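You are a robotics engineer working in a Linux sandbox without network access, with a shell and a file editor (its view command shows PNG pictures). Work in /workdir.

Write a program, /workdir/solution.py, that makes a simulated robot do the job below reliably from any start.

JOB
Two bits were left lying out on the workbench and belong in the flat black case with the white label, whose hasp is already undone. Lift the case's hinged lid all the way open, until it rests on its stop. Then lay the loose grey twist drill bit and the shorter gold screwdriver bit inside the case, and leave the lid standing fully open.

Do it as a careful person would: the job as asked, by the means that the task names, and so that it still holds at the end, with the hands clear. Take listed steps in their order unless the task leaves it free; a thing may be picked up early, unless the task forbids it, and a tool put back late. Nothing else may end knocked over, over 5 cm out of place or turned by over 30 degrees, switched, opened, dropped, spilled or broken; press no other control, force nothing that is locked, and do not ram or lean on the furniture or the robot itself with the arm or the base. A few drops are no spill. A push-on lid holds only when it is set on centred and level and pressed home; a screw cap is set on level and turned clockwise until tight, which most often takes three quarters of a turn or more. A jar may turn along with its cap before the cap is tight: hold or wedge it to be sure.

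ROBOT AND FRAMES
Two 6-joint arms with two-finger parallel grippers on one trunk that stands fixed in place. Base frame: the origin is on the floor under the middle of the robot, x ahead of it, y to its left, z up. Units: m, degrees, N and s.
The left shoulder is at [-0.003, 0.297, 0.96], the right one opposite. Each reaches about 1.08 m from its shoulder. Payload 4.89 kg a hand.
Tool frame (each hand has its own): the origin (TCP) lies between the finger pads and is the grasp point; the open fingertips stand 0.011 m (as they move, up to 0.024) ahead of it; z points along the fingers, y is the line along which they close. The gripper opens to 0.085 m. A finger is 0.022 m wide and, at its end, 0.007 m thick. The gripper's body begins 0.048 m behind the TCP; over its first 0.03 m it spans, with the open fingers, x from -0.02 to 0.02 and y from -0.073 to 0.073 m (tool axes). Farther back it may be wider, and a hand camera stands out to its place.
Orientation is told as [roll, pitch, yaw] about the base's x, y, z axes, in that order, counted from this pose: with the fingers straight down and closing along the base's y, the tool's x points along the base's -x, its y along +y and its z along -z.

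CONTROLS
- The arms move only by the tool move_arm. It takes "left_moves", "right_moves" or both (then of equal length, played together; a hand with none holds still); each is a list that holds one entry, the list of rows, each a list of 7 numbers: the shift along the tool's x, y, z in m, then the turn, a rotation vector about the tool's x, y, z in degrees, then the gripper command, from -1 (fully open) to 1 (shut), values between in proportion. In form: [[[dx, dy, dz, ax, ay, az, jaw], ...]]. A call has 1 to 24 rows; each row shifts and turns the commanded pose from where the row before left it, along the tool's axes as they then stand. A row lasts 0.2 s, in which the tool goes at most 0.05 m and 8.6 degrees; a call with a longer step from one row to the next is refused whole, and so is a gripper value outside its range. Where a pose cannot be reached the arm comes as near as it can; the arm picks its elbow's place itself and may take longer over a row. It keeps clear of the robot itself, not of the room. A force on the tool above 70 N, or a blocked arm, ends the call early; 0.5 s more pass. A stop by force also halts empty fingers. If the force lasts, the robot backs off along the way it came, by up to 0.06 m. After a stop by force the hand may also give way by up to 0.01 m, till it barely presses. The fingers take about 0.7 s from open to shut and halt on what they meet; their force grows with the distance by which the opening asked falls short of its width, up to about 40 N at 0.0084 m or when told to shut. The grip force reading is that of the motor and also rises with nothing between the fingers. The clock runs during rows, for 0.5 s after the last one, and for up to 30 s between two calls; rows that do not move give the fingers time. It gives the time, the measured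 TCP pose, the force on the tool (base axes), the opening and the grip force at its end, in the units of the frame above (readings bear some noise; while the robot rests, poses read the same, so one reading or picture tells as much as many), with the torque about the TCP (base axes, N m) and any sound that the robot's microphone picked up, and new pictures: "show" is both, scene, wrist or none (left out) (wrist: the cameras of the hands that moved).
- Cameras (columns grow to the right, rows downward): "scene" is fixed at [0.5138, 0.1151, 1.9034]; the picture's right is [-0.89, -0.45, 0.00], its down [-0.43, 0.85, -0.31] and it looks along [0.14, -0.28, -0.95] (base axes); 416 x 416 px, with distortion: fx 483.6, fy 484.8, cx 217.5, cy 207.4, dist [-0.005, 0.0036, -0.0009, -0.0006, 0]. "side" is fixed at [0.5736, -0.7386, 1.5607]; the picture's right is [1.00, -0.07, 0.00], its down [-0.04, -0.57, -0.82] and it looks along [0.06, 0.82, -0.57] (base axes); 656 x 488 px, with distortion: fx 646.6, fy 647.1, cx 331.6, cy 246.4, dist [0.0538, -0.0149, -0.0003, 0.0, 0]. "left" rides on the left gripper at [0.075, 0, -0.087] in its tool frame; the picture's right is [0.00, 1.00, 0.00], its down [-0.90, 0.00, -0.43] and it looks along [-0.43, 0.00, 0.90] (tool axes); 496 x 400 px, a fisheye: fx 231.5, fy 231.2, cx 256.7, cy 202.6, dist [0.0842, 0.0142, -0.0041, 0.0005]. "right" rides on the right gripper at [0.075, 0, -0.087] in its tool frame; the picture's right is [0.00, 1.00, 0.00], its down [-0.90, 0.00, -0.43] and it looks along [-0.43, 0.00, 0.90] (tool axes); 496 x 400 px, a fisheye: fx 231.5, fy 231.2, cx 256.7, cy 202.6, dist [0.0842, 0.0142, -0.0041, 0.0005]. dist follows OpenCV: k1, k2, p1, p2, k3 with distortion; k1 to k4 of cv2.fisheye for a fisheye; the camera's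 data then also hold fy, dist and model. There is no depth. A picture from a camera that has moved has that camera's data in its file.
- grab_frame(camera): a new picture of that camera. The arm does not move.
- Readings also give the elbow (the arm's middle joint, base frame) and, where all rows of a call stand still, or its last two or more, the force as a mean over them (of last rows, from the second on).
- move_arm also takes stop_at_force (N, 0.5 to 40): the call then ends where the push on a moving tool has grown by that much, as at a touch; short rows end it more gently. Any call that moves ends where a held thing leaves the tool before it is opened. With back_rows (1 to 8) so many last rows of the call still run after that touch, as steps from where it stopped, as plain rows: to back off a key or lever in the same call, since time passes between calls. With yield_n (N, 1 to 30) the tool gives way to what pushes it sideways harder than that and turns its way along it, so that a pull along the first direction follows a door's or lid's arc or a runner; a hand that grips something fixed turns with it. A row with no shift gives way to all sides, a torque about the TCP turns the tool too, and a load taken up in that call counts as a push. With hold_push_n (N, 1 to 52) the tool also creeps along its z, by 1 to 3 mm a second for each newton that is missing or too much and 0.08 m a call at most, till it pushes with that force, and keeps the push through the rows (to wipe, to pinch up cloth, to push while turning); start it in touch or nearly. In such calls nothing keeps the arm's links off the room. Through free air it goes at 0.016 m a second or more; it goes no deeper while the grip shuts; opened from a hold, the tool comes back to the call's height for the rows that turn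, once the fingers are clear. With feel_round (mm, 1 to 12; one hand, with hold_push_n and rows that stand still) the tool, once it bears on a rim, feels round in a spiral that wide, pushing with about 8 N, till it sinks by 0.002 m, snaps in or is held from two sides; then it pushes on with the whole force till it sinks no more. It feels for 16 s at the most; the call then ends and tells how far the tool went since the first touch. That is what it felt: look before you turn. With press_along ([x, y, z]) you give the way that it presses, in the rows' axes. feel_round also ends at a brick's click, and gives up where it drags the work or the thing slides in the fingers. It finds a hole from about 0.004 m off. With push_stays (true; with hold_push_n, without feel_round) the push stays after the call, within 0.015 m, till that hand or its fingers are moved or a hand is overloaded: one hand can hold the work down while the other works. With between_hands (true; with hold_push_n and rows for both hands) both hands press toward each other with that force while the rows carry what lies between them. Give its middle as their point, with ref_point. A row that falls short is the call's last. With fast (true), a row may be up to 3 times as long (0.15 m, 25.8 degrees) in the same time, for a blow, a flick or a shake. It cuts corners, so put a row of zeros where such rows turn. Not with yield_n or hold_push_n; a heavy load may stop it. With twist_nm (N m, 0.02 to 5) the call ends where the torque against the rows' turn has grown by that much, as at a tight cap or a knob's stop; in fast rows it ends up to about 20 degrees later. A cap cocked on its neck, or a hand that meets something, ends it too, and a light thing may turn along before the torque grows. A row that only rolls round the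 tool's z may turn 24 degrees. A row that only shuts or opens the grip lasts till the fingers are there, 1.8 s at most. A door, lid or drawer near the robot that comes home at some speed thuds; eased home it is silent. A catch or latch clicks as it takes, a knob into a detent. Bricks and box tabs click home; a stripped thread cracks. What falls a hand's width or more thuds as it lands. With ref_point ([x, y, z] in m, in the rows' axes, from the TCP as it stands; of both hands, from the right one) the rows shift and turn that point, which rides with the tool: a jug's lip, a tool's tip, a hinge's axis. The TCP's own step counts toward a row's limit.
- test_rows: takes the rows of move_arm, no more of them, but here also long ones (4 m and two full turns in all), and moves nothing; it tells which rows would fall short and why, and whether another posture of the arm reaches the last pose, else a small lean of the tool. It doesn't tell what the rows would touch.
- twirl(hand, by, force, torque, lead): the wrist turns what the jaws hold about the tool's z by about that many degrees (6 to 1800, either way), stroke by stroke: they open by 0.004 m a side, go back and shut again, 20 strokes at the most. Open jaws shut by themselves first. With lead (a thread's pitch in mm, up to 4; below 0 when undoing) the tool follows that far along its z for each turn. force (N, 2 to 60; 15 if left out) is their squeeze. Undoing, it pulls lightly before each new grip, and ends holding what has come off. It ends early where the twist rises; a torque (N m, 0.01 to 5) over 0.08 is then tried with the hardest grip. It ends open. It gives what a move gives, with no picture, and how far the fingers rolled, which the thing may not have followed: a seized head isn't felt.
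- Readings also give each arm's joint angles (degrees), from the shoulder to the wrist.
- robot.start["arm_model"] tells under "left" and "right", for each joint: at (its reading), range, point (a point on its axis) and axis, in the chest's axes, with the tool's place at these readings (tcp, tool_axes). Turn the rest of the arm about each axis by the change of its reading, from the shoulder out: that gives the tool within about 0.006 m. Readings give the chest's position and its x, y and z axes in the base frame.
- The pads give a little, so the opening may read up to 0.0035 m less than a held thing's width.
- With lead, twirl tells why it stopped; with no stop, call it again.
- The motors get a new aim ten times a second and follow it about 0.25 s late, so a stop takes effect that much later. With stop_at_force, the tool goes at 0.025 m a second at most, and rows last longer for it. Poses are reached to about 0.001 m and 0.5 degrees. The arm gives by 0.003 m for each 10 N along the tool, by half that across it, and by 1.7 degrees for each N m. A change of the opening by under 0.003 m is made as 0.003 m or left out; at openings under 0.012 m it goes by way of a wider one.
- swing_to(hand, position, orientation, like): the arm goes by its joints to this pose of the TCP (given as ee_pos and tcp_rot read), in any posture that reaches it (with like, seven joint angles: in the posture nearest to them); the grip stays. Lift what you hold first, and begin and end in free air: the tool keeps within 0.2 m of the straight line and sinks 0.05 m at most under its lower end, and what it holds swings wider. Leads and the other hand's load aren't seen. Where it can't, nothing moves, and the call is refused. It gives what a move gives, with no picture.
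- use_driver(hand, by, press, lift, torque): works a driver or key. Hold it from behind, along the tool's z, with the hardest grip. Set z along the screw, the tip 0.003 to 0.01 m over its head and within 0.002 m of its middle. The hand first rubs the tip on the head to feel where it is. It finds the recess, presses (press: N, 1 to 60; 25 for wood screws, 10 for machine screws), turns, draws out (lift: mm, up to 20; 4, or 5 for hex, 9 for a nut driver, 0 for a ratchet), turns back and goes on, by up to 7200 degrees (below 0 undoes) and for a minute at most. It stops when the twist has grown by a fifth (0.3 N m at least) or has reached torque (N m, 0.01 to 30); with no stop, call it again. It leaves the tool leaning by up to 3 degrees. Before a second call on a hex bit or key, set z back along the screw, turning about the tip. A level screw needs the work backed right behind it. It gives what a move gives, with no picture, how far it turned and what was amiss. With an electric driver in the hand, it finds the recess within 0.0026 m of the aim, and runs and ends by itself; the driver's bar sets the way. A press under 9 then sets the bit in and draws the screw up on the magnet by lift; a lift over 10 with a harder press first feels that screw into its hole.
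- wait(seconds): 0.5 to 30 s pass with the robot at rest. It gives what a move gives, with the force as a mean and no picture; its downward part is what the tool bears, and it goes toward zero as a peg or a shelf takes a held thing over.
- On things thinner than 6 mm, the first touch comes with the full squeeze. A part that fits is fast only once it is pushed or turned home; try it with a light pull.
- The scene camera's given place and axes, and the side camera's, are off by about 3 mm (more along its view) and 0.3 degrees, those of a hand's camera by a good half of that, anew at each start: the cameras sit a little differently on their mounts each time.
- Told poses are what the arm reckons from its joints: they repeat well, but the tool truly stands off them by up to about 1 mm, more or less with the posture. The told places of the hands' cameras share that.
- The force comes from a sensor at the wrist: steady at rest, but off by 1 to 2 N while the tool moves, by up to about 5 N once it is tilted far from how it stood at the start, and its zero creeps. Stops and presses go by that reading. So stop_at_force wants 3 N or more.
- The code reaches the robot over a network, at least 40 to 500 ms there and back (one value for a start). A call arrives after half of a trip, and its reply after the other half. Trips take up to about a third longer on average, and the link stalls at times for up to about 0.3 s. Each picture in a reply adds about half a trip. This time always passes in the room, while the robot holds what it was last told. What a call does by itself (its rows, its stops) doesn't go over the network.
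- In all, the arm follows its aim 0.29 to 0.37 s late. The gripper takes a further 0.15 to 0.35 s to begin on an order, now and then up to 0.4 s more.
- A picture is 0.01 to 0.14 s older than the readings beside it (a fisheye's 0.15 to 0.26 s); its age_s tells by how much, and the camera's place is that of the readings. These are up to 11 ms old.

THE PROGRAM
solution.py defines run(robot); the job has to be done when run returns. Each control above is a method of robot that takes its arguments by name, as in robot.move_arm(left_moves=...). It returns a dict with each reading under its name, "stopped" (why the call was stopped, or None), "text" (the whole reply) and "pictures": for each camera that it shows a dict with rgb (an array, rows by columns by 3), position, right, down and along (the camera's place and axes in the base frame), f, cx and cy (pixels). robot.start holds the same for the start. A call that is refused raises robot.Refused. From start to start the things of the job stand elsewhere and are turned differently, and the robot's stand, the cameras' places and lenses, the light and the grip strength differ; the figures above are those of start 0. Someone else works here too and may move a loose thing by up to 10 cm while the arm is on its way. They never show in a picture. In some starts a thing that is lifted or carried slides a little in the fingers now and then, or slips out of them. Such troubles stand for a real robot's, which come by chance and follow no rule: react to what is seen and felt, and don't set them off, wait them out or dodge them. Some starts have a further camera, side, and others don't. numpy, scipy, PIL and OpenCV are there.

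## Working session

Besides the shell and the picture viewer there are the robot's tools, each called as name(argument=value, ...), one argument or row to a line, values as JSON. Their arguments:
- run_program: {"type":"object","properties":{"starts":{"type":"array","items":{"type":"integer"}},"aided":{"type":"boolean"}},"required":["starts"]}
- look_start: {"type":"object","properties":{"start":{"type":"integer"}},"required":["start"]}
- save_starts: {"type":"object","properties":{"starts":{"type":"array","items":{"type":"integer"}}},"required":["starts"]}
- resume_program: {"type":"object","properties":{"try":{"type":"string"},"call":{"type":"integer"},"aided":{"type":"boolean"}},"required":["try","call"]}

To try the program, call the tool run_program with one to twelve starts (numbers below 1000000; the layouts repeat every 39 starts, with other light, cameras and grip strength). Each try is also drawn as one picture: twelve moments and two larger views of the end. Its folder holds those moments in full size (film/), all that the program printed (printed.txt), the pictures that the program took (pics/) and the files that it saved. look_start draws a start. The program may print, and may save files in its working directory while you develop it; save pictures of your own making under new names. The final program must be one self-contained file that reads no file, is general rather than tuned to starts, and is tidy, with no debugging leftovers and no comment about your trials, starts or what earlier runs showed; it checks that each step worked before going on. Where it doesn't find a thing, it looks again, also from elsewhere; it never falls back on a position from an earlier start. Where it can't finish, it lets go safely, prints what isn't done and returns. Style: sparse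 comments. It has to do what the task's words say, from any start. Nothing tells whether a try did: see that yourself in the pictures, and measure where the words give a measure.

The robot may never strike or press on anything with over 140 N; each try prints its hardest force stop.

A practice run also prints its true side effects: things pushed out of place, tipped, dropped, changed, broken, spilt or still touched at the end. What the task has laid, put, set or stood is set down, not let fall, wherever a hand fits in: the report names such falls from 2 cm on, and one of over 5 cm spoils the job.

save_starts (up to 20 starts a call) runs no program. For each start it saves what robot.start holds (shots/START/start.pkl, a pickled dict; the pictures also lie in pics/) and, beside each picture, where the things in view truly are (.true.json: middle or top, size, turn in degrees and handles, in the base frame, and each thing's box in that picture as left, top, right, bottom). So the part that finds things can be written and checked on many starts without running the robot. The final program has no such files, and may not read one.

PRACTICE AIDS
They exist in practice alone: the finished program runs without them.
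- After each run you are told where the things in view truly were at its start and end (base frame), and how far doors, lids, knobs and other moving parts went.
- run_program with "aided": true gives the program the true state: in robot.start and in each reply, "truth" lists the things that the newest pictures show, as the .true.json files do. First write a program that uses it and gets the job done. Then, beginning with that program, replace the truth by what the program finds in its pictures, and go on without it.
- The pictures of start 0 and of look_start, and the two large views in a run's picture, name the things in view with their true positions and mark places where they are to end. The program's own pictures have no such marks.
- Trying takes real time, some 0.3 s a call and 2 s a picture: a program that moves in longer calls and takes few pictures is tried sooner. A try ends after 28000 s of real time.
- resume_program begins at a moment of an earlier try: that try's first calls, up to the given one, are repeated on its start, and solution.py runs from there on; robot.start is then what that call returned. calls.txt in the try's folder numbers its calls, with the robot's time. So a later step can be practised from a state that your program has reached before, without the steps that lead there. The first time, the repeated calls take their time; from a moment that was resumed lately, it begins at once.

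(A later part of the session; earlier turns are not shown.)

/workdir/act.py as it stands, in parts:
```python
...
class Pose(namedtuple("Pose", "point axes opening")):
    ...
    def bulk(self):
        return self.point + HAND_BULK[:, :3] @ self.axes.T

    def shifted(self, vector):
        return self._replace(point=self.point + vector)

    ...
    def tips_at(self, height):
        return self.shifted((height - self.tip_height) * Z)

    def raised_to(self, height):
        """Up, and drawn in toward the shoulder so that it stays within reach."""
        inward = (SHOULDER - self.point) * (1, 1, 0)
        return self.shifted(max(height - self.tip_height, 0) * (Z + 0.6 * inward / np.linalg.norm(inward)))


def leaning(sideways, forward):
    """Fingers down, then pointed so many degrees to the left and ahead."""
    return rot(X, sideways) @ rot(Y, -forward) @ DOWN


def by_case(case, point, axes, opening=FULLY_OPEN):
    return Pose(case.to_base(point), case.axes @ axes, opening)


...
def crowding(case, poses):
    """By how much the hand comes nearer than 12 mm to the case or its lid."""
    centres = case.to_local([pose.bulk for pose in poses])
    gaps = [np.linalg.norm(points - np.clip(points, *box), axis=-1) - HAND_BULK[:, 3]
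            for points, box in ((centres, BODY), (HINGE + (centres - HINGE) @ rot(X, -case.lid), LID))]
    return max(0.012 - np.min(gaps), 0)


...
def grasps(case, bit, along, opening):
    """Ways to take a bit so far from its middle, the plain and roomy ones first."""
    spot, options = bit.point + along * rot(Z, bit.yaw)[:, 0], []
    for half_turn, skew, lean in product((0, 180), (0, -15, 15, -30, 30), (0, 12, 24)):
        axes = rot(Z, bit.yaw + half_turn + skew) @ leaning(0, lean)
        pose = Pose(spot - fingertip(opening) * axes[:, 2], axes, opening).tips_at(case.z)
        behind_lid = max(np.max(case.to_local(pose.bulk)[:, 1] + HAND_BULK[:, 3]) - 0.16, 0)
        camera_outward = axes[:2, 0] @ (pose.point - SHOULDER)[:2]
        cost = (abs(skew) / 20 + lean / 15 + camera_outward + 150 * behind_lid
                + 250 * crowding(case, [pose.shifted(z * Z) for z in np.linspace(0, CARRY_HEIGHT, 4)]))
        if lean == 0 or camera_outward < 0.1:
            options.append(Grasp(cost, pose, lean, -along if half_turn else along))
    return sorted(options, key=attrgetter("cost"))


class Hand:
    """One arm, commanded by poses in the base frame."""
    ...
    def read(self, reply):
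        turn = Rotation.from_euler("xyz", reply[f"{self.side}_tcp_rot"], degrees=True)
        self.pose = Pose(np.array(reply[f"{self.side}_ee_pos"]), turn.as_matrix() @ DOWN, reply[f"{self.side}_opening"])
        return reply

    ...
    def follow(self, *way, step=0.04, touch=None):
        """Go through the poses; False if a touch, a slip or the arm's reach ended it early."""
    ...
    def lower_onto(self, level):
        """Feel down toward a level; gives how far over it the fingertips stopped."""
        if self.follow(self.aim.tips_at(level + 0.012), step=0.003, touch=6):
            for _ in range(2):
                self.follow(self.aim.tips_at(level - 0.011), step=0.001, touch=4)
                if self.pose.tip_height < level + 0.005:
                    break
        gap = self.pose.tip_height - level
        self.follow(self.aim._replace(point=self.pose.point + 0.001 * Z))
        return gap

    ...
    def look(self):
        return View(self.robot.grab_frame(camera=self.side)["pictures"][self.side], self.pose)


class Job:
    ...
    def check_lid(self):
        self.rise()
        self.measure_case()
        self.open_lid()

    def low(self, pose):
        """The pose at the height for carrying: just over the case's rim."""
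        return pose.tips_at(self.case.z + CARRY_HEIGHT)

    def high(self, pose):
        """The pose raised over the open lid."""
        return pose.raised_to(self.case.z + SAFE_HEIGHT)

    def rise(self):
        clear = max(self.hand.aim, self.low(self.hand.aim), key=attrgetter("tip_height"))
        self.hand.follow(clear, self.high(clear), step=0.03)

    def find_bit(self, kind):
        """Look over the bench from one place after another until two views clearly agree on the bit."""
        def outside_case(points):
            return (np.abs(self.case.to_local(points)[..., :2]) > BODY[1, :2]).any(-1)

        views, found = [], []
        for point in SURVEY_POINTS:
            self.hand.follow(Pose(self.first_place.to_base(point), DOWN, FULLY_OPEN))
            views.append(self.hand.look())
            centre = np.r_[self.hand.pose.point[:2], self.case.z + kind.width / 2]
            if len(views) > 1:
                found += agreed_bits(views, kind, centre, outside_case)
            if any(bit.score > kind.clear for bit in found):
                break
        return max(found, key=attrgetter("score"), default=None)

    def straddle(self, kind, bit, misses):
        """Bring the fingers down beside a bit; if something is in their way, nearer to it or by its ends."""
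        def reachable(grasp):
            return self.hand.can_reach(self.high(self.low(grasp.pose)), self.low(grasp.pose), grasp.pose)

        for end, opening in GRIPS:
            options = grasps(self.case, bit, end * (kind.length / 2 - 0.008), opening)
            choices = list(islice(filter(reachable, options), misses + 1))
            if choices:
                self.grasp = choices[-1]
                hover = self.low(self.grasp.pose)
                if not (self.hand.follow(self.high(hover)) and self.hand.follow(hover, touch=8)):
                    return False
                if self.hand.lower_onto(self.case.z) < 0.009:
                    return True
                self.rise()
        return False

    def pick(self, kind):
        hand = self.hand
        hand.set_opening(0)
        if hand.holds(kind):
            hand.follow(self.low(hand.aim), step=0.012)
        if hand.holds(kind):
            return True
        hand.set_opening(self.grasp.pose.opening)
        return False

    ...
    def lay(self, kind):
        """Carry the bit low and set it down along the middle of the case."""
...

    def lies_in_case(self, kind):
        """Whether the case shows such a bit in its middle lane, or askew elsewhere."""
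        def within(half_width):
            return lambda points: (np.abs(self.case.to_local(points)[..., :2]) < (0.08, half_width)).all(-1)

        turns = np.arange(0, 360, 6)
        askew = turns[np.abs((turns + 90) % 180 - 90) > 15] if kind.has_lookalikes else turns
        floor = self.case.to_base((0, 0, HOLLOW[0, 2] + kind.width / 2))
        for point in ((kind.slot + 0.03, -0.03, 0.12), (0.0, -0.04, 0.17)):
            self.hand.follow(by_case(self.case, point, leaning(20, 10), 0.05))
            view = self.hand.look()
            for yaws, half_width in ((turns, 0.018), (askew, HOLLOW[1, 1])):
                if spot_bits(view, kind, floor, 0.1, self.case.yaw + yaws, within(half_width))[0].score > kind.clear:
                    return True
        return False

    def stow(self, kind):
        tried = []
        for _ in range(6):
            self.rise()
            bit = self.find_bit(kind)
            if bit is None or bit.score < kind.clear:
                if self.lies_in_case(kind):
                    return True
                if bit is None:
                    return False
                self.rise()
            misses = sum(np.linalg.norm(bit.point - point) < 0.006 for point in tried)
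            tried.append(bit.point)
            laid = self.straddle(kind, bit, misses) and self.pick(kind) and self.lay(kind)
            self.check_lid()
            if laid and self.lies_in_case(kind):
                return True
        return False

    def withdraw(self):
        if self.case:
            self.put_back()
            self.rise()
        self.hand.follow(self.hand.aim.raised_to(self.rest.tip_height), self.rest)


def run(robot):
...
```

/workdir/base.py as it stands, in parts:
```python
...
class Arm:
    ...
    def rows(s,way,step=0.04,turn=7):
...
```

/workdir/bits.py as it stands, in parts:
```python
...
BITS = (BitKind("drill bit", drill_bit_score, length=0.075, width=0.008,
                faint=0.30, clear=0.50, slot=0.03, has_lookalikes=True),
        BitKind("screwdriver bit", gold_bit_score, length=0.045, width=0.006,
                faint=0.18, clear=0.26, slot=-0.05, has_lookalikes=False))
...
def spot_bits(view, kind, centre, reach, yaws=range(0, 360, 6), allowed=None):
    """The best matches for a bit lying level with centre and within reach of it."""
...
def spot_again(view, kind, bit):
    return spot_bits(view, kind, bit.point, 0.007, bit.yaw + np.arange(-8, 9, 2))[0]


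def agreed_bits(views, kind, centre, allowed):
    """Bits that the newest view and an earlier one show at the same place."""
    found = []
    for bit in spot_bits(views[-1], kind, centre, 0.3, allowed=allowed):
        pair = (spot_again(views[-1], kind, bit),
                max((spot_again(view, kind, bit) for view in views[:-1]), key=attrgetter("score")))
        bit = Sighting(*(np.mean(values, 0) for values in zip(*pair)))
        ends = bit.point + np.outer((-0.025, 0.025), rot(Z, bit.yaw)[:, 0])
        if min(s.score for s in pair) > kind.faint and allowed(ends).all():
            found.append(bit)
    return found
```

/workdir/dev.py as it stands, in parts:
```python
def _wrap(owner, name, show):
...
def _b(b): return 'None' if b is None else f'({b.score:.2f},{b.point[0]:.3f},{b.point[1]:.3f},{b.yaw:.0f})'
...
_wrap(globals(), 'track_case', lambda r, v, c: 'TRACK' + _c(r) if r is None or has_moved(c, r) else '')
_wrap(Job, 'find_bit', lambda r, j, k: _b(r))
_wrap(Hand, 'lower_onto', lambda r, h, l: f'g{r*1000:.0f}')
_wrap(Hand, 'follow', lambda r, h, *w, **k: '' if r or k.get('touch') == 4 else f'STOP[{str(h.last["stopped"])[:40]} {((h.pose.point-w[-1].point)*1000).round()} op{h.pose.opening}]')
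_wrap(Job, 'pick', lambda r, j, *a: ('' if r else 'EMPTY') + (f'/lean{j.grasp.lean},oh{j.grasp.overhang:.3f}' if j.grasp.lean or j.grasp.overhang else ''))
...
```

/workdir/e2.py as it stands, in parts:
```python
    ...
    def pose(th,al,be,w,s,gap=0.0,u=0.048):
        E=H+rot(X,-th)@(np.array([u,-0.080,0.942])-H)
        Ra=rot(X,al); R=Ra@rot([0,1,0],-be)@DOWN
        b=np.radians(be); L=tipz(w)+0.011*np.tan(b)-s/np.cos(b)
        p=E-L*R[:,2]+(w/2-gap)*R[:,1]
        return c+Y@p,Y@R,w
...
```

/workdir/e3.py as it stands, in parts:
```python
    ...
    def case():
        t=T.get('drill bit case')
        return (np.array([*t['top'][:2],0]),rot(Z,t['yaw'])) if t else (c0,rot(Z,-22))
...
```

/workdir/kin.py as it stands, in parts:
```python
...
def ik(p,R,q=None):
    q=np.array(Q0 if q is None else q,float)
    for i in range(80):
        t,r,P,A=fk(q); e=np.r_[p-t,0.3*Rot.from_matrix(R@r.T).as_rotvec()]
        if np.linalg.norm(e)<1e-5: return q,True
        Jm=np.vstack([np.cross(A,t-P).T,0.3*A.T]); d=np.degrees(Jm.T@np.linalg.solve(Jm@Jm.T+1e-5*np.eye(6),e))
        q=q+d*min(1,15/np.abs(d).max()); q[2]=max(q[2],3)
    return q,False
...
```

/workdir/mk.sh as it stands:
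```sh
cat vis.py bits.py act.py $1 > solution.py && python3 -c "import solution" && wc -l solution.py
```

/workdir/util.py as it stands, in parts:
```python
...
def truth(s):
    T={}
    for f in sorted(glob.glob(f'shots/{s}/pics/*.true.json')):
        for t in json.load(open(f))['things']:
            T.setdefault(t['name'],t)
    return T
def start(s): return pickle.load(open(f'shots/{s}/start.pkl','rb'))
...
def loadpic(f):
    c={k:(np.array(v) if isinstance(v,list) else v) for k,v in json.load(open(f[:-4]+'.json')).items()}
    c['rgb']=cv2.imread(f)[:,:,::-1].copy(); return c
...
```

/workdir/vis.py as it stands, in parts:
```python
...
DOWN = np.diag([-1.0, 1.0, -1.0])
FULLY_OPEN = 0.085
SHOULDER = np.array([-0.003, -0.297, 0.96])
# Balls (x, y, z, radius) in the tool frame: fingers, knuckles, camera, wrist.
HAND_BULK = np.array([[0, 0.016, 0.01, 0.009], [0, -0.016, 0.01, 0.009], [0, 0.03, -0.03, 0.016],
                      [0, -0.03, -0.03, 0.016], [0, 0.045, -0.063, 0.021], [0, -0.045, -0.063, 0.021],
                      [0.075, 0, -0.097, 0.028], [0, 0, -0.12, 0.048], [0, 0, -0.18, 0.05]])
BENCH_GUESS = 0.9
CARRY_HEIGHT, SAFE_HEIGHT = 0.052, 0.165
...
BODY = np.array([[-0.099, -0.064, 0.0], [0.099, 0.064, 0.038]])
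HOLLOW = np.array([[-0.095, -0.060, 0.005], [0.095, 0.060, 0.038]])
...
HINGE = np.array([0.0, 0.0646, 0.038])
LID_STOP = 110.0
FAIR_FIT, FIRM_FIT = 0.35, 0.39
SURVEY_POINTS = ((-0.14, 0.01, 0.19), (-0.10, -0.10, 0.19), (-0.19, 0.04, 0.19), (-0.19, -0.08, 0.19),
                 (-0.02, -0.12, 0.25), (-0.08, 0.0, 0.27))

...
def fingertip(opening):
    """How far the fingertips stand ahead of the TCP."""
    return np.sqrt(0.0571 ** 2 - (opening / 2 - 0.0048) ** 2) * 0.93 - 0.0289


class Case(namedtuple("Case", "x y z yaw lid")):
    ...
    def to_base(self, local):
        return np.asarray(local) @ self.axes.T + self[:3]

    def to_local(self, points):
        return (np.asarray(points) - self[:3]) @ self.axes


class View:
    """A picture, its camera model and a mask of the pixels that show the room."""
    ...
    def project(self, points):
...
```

View /workdir/v/a.jpg

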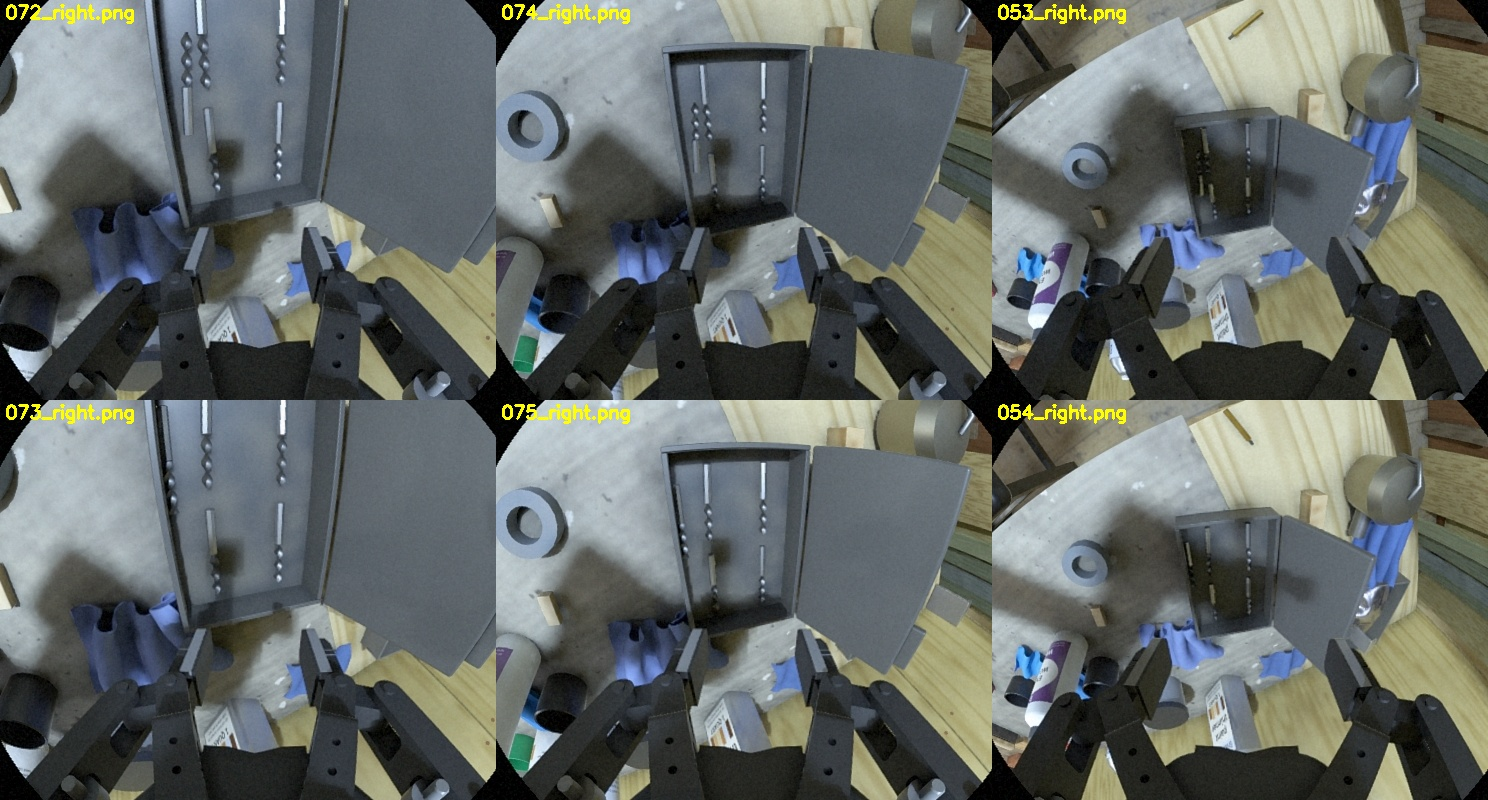

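```bash
cd /workdir && cat > tmulti.py <<'EOF'
from util import loadpic,truth
import glob,sys,json,pickle
exec(open('vis.py').read()+open('bits.py').read())
from multiprocessing import Pool
cv2.setNumThreads(1)
def hand(p,w):
    C=np.array([p['right'],p['down'],p['along']]).T; T=np.array([[0,1,0],[-.9,0,-.43],[-.43,0,.9]],float); T/=np.linalg.norm(T,axis=1)[:,None]
    R=C@T; return p['position']-R@[.075,0,-.087],R,w
def job(run):
    s=int(run.split('start')[1])%39; T=truth(s); c=np.array(T['drill bit case lid']['centre']); case=Case(c[0],c[1]+.001,.9,-22,110)
    groups=[[]]
    for f in sorted(glob.glob(run+'/pics/*_right.png'))[1:]:
        p=loadpic(f); h=hand(p,.085)
        if h[1][2,2]<-.99 and h[0][2]>1.07: groups[-1].append((f,h))
        elif groups[-1]: groups.append([])
    out=[]
    def outside(P): return (np.abs(case.to_local(P)[...,:2])>BODY[1,:2]).any(-1)
    for g in [g for g in groups if len(g)>5][:2]:
        views=[View(loadpic(f),h) for f,h in g]
        for kind in BITS:
            L=[]
            for i in (1,3,4):
                centre=np.r_[g[i][1][0][:2],.9+kind.width/2]
                for bit in spot_bits(views[i],kind,centre,.3,allowed=outside):
                    if all(np.linalg.norm(bit.point-l[0])>.008 for l in L):
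                        L.append((bit.point,[round(float(spot_again(v,kind,bit).score),2) for v in views]))
            L.sort(key=lambda l:-sum(sorted(l[1])[-2:]))
            out.append((run[5:],kind.name,[(case.to_local(p)[:2].round(2).tolist(),s) for p,s in L[:4]]))
    return out
for r in sum(Pool(2).map(job,['runs/016_start1','runs/016_start2','runs/016_start7','runs/016_start8']),[]):
    print(r[0],r[1]); [print('    ',*l) for l in r[2][:3]]
EOF
time python3 tmulti.py
```

```text
016_start1 drill bit
     [0.14, -0.29] [0.47, 0.2, 0.44, -0.0, 0.37, 0.31]
     [-0.15, 0.17] [0.17, 0.31, 0.01, 0.4, 0.31, 0.18]
     [-0.13, -0.34] [0.32, 0.37, -0.0, 0.04, 0.07, 0.08]
016_start1 screwdriver bit
     [-0.22, -0.07] [-0.02, 0.02, 0.01, 0.37, -0.01, -0.0]
     [-0.19, -0.16] [0.1, 0.0, 0.01, 0.28, 0.01, 0.01]
     [-0.2, -0.12] [-0.02, -0.01, 0.02, 0.35, -0.01, 0.02]
016_start2 drill bit
     [-0.13, 0.17] [0.37, 0.53, 0.05, 0.1, 0.34, 0.38]
     [0.14, -0.3] [0.3, 0.09, 0.33, -0.0, 0.35, 0.41]
     [-0.21, 0.03] [0.26, 0.32, 0.27, 0.32, 0.41, 0.33]
016_start2 screwdriver bit
     [-0.21, 0.04] [0.53, 0.45, 0.48, 0.18, 0.42, 0.45]
     [-0.21, -0.11] [-0.01, -0.01, 0.09, 0.36, -0.02, -0.01]
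     [-0.22, -0.07] [-0.06, 0.02, 0.01, 0.39, -0.01, -0.01]
016_start2 drill bit
     [-0.13, 0.18] [0.29, 0.43, 0.01, 0.12, 0.31, 0.41]
     [-0.21, 0.04] [0.29, 0.31, 0.29, 0.3, 0.36, 0.38]
     [-0.1, 0.19] [-0.0, 0.34, 0.0, -0.0, 0.25, 0.35]
016_start2 screwdriver bit
     [-0.21, 0.04] [0.53, 0.46, 0.46, 0.2, 0.43, 0.44]
     [-0.15, -0.31] [0.05, 0.04, 0.27, 0.2, 0.01, 0.01]
     [-0.2, -0.13] [0.09, -0.01, 0.02, 0.35, 0.02, 0.0]
016_start7 drill bit
     [0.14, -0.3] [0.29, 0.07, 0.41, -0.0, 0.37, 0.56]
     [-0.16, 0.18] [0.26, 0.41, 0.02, 0.39, 0.3, 0.21]
     [-0.02, -0.19] [0.05, 0.08, 0.02, -0.0, 0.41, 0.26]
016_start7 screwdriver bit
     [-0.2, 0.02] [0.67, 0.58, 0.61, 0.63, 0.44, 0.46]
     [-0.22, -0.06] [0.0, 0.02, 0.05, 0.38, -0.01, -0.02]
     [-0.2, -0.12] [0.01, -0.01, 0.05, 0.36, -0.0, 0.01]
016_start7 drill bit
     [0.1, 0.04] [0.37, 0.54, -0.0, -0.0, 0.23, 0.25]
     [-0.14, 0.18] [0.27, 0.5, 0.06, 0.32, 0.41, 0.35]
     [-0.02, -0.19] [0.01, 0.05, 0.04, -0.0, 0.44, 0.33]
016_start7 screwdriver bit
     [-0.2, 0.02] [0.65, 0.6, 0.62, 0.64, 0.44, 0.48]
     [-0.2, -0.14] [0.07, -0.0, 0.11, 0.36, 0.03, 0.01]
     [-0.22, -0.07] [0.0, 0.01, 0.05, 0.39, -0.01, -0.01]
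016_start8 drill bit
     [0.14, -0.3] [0.42, 0.19, 0.33, -0.0, 0.37, 0.52]
     [0.1, 0.03] [0.39, 0.41, -0.0, -0.0, 0.31, 0.27]
     [-0.14, 0.17] [0.29, 0.4, -0.0, 0.3, 0.27, 0.24]
016_start8 screwdriver bit
     [-0.23, 0.07] [0.39, 0.07, 0.45, 0.34, 0.02, 0.13]
     [-0.2, -0.11] [-0.02, -0.02, 0.07, 0.34, -0.01, -0.0]
     [-0.22, -0.07] [-0.04, 0.02, -0.0, 0.37, -0.01, -0.01]
real	0m31.504s
user	0m54.931s
sys	0m4.648s
```

```bash
cd /workdir && python3 - <<'EOF'
from util import loadpic
exec(open('vis.py').read())
p=loadpic('runs/016_start2/pics/072_right.png')
C=np.array([p['right'],p['down'],p['along']]).T; T=np.array([[0,1,0],[-.9,0,-.43],[-.43,0,.9]],float); T/=np.linalg.norm(T,axis=1)[:,None]
R=C@T; o=p['position']-R@[.075,0,-.087]; v=View(p); tip=fingertip(.05)
ys=np.arange(-10,60,.1)/1000; hs=np.arange(80,-10,-.1)/1000; ims=[]
for x in (.011,.0135):
    P=o+x*R[:,0]+(.025+ys)[None,:,None]*R[:,1]+(tip-hs)[:,None,None]*R[:,2]
    im=cv2.remap(p['rgb'],v.project(P),None,cv2.INTER_CUBIC); im=(255*(im/255.)**.5).astype(np.uint8).copy()
    for k in range(-10,60,10): cv2.line(im,(100+k*10,0),(100+k*10,900),(255,255,0),1); cv2.putText(im,str(k),(102+k*10,890),0,.5,(255,0,0),1)
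    for k in range(0,80,10): cv2.line(im,(0,800-k*10),(700,800-k*10),(255,255,0),1); cv2.putText(im,str(k),(2,798-k*10),0,.5,(255,0,0),1)
    ims.append(im)
cv2.imwrite('v/finger.jpg',cv2.resize(np.hstack(ims)[...,::-1],None,fx=.7,fy=.7,interpolation=cv2.INTER_AREA))
EOF
```

```text
(no output)
```

View /workdir/v/finger.jpg

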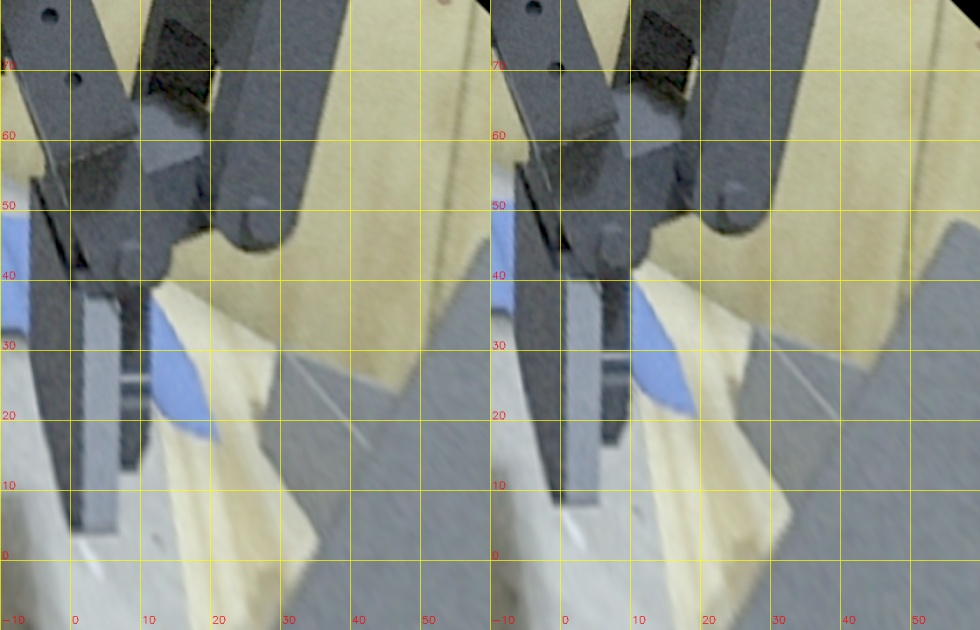

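```bash
cd /workdir && python3 - <<'EOF'
def sub(f, a, b):
    s=open(f).read(); assert s.count(a)==1,(f,a,s.count(a)); open(f,'w').write(s.replace(a,b))

sub('vis.py','''# Balls (x, y, z, radius) in the tool frame: fingers, knuckles, camera, wrist.
HAND_BULK = np.array([[0, 0.016, 0.01, 0.009], [0, -0.016, 0.01, 0.009], [0, 0.03, -0.03, 0.016],
                      [0, -0.03, -0.03, 0.016], [0, 0.045, -0.063, 0.021], [0, -0.045, -0.063, 0.021],
                      [0.075, 0, -0.097, 0.028], [0, 0, -0.12, 0.048], [0, 0, -0.18, 0.05]])
''','''# The shut hand as balls (x, y, z, radius) in the tool frame: a finger with its links; camera and wrist.
FINGER = np.array([[-0.005, 0.006, 0.012, 0.008], [0.005, 0.006, 0.012, 0.008],
                   [0, 0.021, -0.029, 0.012], [0, 0.04, -0.063, 0.021]])
HAND_BULK = np.vstack([FINGER, FINGER * (1, -1, 1, 1),
                       [[0.075, 0, -0.097, 0.028], [0, 0, -0.12, 0.048], [0, 0, -0.18, 0.05]]])
''')
sub('vis.py','''LID_STOP = 110.0
''','''LID_STOP = 110.0
STOCK_ROW = 0.028  # the case's own drill bits lie in two rows, this far from its middle
''')
sub('vis.py','''                 (-0.02, -0.12, 0.25), (-0.08, 0.0, 0.27))''','''                 (-0.04, -0.13, 0.20), (-0.13, -0.03, 0.24))''')

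sub('bits.py','''        if min(s.score for s in pair) > kind.faint and allowed(ends).all():
            found.append(bit)
    return found
''','''        if min(s.score for s in pair) > kind.faint and allowed(ends).all():
            yield bit
''')
sub('bits.py','''    found = []
    for bit in spot_bits(views[-1]''','''    for bit in spot_bits(views[-1]''')

sub('act.py','''        return self.point + HAND_BULK[:, :3] @ self.axes.T
''','''        spread = np.outer(np.sign(HAND_BULK[:, 1]), self.opening / 2 * Y)
        return self.point + (HAND_BULK[:, :3] + spread) @ self.axes.T
''')
sub('act.py','''    """Ways to take a bit so far from its middle, the plain and roomy ones first."""''',
'''    """Ways to take a bit so far from its middle that clear the case, the plain and roomy ones first."""''')
sub('act.py','''        cost = (abs(skew) / 20 + lean / 15 + camera_outward + 150 * behind_lid
                + 250 * crowding(case, [pose.shifted(z * Z) for z in np.linspace(0, CARRY_HEIGHT, 4)]))
        if lean == 0 or camera_outward < 0.1:
''','''        tight = crowding(case, [pose.shifted(z * Z) for z in np.linspace(0, CARRY_HEIGHT, 4)])
        if tight < 0.01 and (lean == 0 or camera_outward < 0.1):
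            cost = abs(skew) / 20 + lean / 15 + camera_outward + 150 * behind_lid + 250 * tight
''')
sub('act.py','step=0.003, touch=6','step=0.002, touch=6')

s=open('act.py').read()
a=s.index('    def find_bit(self, kind):'); b=s.index('    def straddle(')
s=s[:a]+'''    def find_bit(self, kind, last_place):
        """Look over the bench from one place after another until two views agree on the bit."""
        def outside_case(points):
            return (np.abs(self.case.to_local(points)[..., :2]) > BODY[1, :2]).any(-1)

        def trust(bit):
            strayed = last_place is not None and np.linalg.norm((bit.point - last_place)[:2]) > 0.15
            return bit.score * (0.8 if strayed else 1)

        views = []
        for point in SURVEY_POINTS:
            self.hand.follow(Pose(self.first_place.to_base(point), DOWN, FULLY_OPEN))
            views.append(self.hand.look())
            if len(views) > 1:
                centre = np.r_[self.hand.pose.point[:2], self.case.z + kind.width / 2]
                bit = max(agreed_bits(views, kind, centre, outside_case), key=trust, default=None)
                if bit and trust(bit) > kind.clear:
                    return bit
        return None

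'''+s[b:]
a=s.index('    def pick(self, kind):')
s=s[:a]+'''    def make_room(self, bit):
        """Ease the case a little away from a bit that lies too near its wall for a finger."""
        spot = self.case.to_local(bit.point)
        gaps = BODY[0, :2] - spot[:2]
        if not 0 < gaps.max() < 0.04 or np.linalg.norm(self.first_place.to_local(self.case[:3])) > 0.012:
            return
        inward, axes = (X, leaning(10, 25)) if gaps[0] > gaps[1] else (Y, leaning(30, 10))
        wall = np.where(inward, BODY[0], np.clip(spot, -0.025, 0.025))
        touching = by_case(self.case, wall - 0.008 * inward - fingertip(0) * axes[:, 2], axes, 0)
        before, after = (touching.tips_at(self.case.z + 0.012).shifted(depth * self.case.axes @ inward)
                         for depth in (-0.015, np.clip(0.034 - gaps.max(), 0.015, 0.028)))
        self.rise()
        if self.hand.follow(self.high(self.low(before))) and self.hand.follow(self.low(before), before, touch=8):
            self.hand.follow(after, step=0.003, touch=15)
            self.hand.follow(self.hand.aim.shifted(-0.01 * self.case.axes @ inward))

'''+s[a:]
a=s.index('    def lies_in_case(self, kind):'); b=s.index('    def withdraw(self):')
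s=s[:a]+'''    def lies_in_case(self, kind):
        """Whether the case shows such a bit, other than those in its two rows."""
        def within(margin):
            def allowed(points):
                along, across, _ = np.abs(np.moveaxis(self.case.to_local(points), -1, 0))
                return (along < HOLLOW[1, 0]) & (across < HOLLOW[1, 1]) & (np.abs(across - STOCK_ROW) >= margin)
            return allowed

        turns = np.arange(0, 360, 6)
        askew = turns[np.abs((turns + 90) % 180 - 90) > 15] if kind.has_lookalikes else turns
        floor = self.case.to_base((0, 0, HOLLOW[0, 2] + kind.width / 2))
        for point, lean in (((kind.slot + 0.03, -0.03, 0.12), (20, 10)), ((0.03, -0.02, 0.16), (12, 10))):
            self.hand.follow(by_case(self.case, point, leaning(*lean), 0.05))
            view = self.hand.look()
            for yaws, margin in ((turns, 0.01), (askew, 0)):
                if spot_bits(view, kind, floor, 0.11, self.case.yaw + yaws, within(margin))[0].score > kind.clear:
                    return True
        return False

    def stow(self, kind):
        tried, last_place = [], None
        for _ in range(8):
            self.rise()
            bit = self.find_bit(kind, last_place)
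            if bit is None:
                return self.lies_in_case(kind)
            misses = sum(np.linalg.norm(bit.point - point) < 0.006 for point in tried)
            tried.append(bit.point)
            if self.straddle(kind, bit, misses):
                laid = self.pick(kind) and self.lay(kind)
                last_place = self.hand.pose.point
            else:
                self.make_room(bit)
                laid, last_place = False, bit.point
            self.check_lid()
            if laid and self.lies_in_case(kind):
                return True
        return False

'''+s[b:]
open('act.py','w').write(s)

sub('dev.py',"_wrap(Job, 'find_bit', lambda r, j, k: _b(r))","_wrap(Job, 'find_bit', lambda r, j, *k: _b(r))\n_wrap(Job, 'make_room', lambda r, j, b: f'ROOM{j.case.to_local(b.point)[:2].round(3)}')")
sub('dev.py','''str(h.last["stopped"])[:40]''','''str(h.last["stopped"])[-24:]''')
EOF
cat > dev_fault.py <<'EOF'

_left = {}
_follow = Hand.follow
def _faulty(self, *way, **k):
    if self.side == 'right' and self.aim.opening == 0 and self.pose.opening > 0.004 and k.get('step') == 0.03:
        name = 'drill' if self.pose.opening > 0.0072 else 'gold'
        if _left.get(name, 0):
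            _left[name] -= 1
            steps = list(self.steps(way, 0.02)); want = _rng.uniform(0.0, 0.04)
            out = [(np.abs(_job.case.to_local(p.point)[:2]) - BODY[1, :2]).max() for p in steps]
            i = next(i for i, o in enumerate(out) if o < want + 0.01)
            print(f'DROP{_job.case.to_local(steps[i].point)[:2].round(3)}', end=' ')
            _follow(self, *steps[:i], *[p._replace(opening=0.02) for p in steps[i:i + 2]], step=0.04)
            _follow(self, self.aim._replace(opening=0))
            return False
    return _follow(self, *way, **k)
Hand.follow = _faulty
_init = Job.__init__
def _i(self, robot):
    global _job, _rng
    _job = self; _init(self, robot)
    _rng = np.random.default_rng(int(abs(robot.start['right_ee_pos'][0] * 1e4 + robot.start['pictures']['scene']['f'] * 10)))
    _left.update(drill=1, gold=1)
Job.__init__ = _i
EOF
sh mk.sh "dev.py dev_fault.py"; awk 'length>120' vis.py bits.py act.py
cat > treach.py <<'EOF'
import kin
exec(open('vis.py').read()+open('bits.py').read()+open('act.py').read())
for off in ((0,0),(0,.05),(.05,0),(-.05,.05),(-.05,.1),(0,.1)):
    case=Case(.805+off[0],-.045+off[1],.9,-22,110)
    P=[Pose(case.to_base(p),DOWN,.085) for p in SURVEY_POINTS]+[by_case(case,(.06,-.03,.12),leaning(20,10),.05),by_case(case,(.03,-.02,.16),leaning(12,10),.05)]
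    for wall,inward,axes in (((-.099,.025,0),X,leaning(10,25)),((.025,-.064,0),Y,leaning(30,10))):
        t=by_case(case,np.array(wall)-.008*inward-fingertip(0)*axes[:,2],axes,0).tips_at(.912)
        P+=[t.tips_at(.952).raised_to(1.065),t.shifted(.028*case.axes@inward)]
    row=[]
    for p in P:
        q=kin.ik(np.array([.55,-.05,1.1]),p.axes)[0]; q,ok=kin.ik(p.point,p.axes,q); row.append(int(ok))
    print(off,row,[round(crowding(case,[p]),3) for p in P[6:8]])
EOF
python3 treach.py; python3 mc.py
```

```text
786 solution.py
(0, 0) [1, 1, 1, 1, 1, 1, 1, 1, 1, 1, 1, 1] [0, 0]
(0, 0.05) [1, 1, 1, 1, 1, 1, 1, 1, 1, 1, 1, 1] [0, 0]
(0.05, 0) [1, 1, 1, 1, 1, 1, 1, 1, 1, 1, 1, 1] [0, 0]
(-0.05, 0.05) [1, 1, 1, 1, 1, 1, 1, 1, 1, 1, 1, 1] [0, 0]
(-0.05, 0.1) [1, 1, 1, 1, 1, 1, 1, 1, 1, 1, 1, 1] [0, 0]
(0, 0.1) [1, 1, 1, 1, 1, 1, 1, 1, 1, 1, 1, 1] [0, 0]Traceback (most recent call last):
  File "/workdir/mc.py", line 27, in <module>
    for i,(g,f) in enumerate(grasps(case,Sighting(1,P,yaw),.028)):
                             ~~~~~~^^^^^^^^^^^^^^^^^^^^^^^^^^^^^
TypeError: grasps() missing 1 required positional argument: 'opening'
```

```bash
cd /workdir && sed -i 's/for i,(g,f) in enumerate(grasps(case,Sighting(1,P,yaw),.028)):/for i,(_,g,f,_) in enumerate(grasps(case,Sighting(1,P,yaw),0,.028)):/' mc.py && python3 mc.py
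```

```text
driver bit init 39 unreach 0 pitched 0 rolled 0 lidclr [0.012 0.012 0.012 0.012] maxtests 0
    38 [  0.66   0.08 -54.  ] (0, 0) (0.047, 'cup', 'knuckle')
    24 [ 0.64  0.12 36.  ] (0, 0) (0.048, 'stud', 'knuckle')
driver bit moved 234 unreach 0 pitched 73 rolled 0 lidclr [0.003 0.004 0.005 0.005] maxtests 1
    24 [0.67 0.22 1.59] (24, 0) (-0.022, 'stud', 'knuckle')
    20 [  0.67   0.17 -24.21] (24, 0) (-0.007, 'stud', 'knuckle')
    8 [  0.67   0.19 -53.97] (24, 0) (-0.005, 'cup', 'knuckle')
    10 [  0.7    0.12 108.86] (0, 0) (-0.002, 'cup', 'knuckle')
    33 [  0.68   0.16 150.52] (0, 0) (-0.002, 'cup', 'knuckle')
    24 [ 0.66  0.22 61.3 ] (24, 0) (0.001, 'stud', 'knuckle')
drill bit init 39 unreach 0 pitched 0 rolled 0 lidclr [0.012 0.012 0.012 0.012] maxtests 0
    6 [ 0.66 -0.13 90.  ] (0, 0) (0.086, 'bottle', 'w1')
    7 [ 0.66 -0.13 90.  ] (0, 0) (0.091, 'bottle', 'w1')
drill bit moved 117 unreach 0 pitched 0 rolled 0 lidclr [0.007 0.009 0.01  0.011] maxtests 0
    13 [ 0.74 -0.16 78.06] (0, 0) (0.037, 'bottle', 'w1')
    28 [ 0.74 -0.15 66.06] (0, 0) (0.037, 'bottle', 'w1')
    13 [  0.74  -0.18 121.97] (0, 0) (0.039, 'bottle', 'w1')
    22 [ 0.73 -0.17 99.44] (0, 0) (0.04, 'bottle', 'w1')
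    38 [  0.73  -0.16 127.19] (0, 0) (0.049, 'bottle', 'w1')
    0 [ 0.72 -0.16 96.44] (0, 0) (0.063, 'bottle', 'w1')
```

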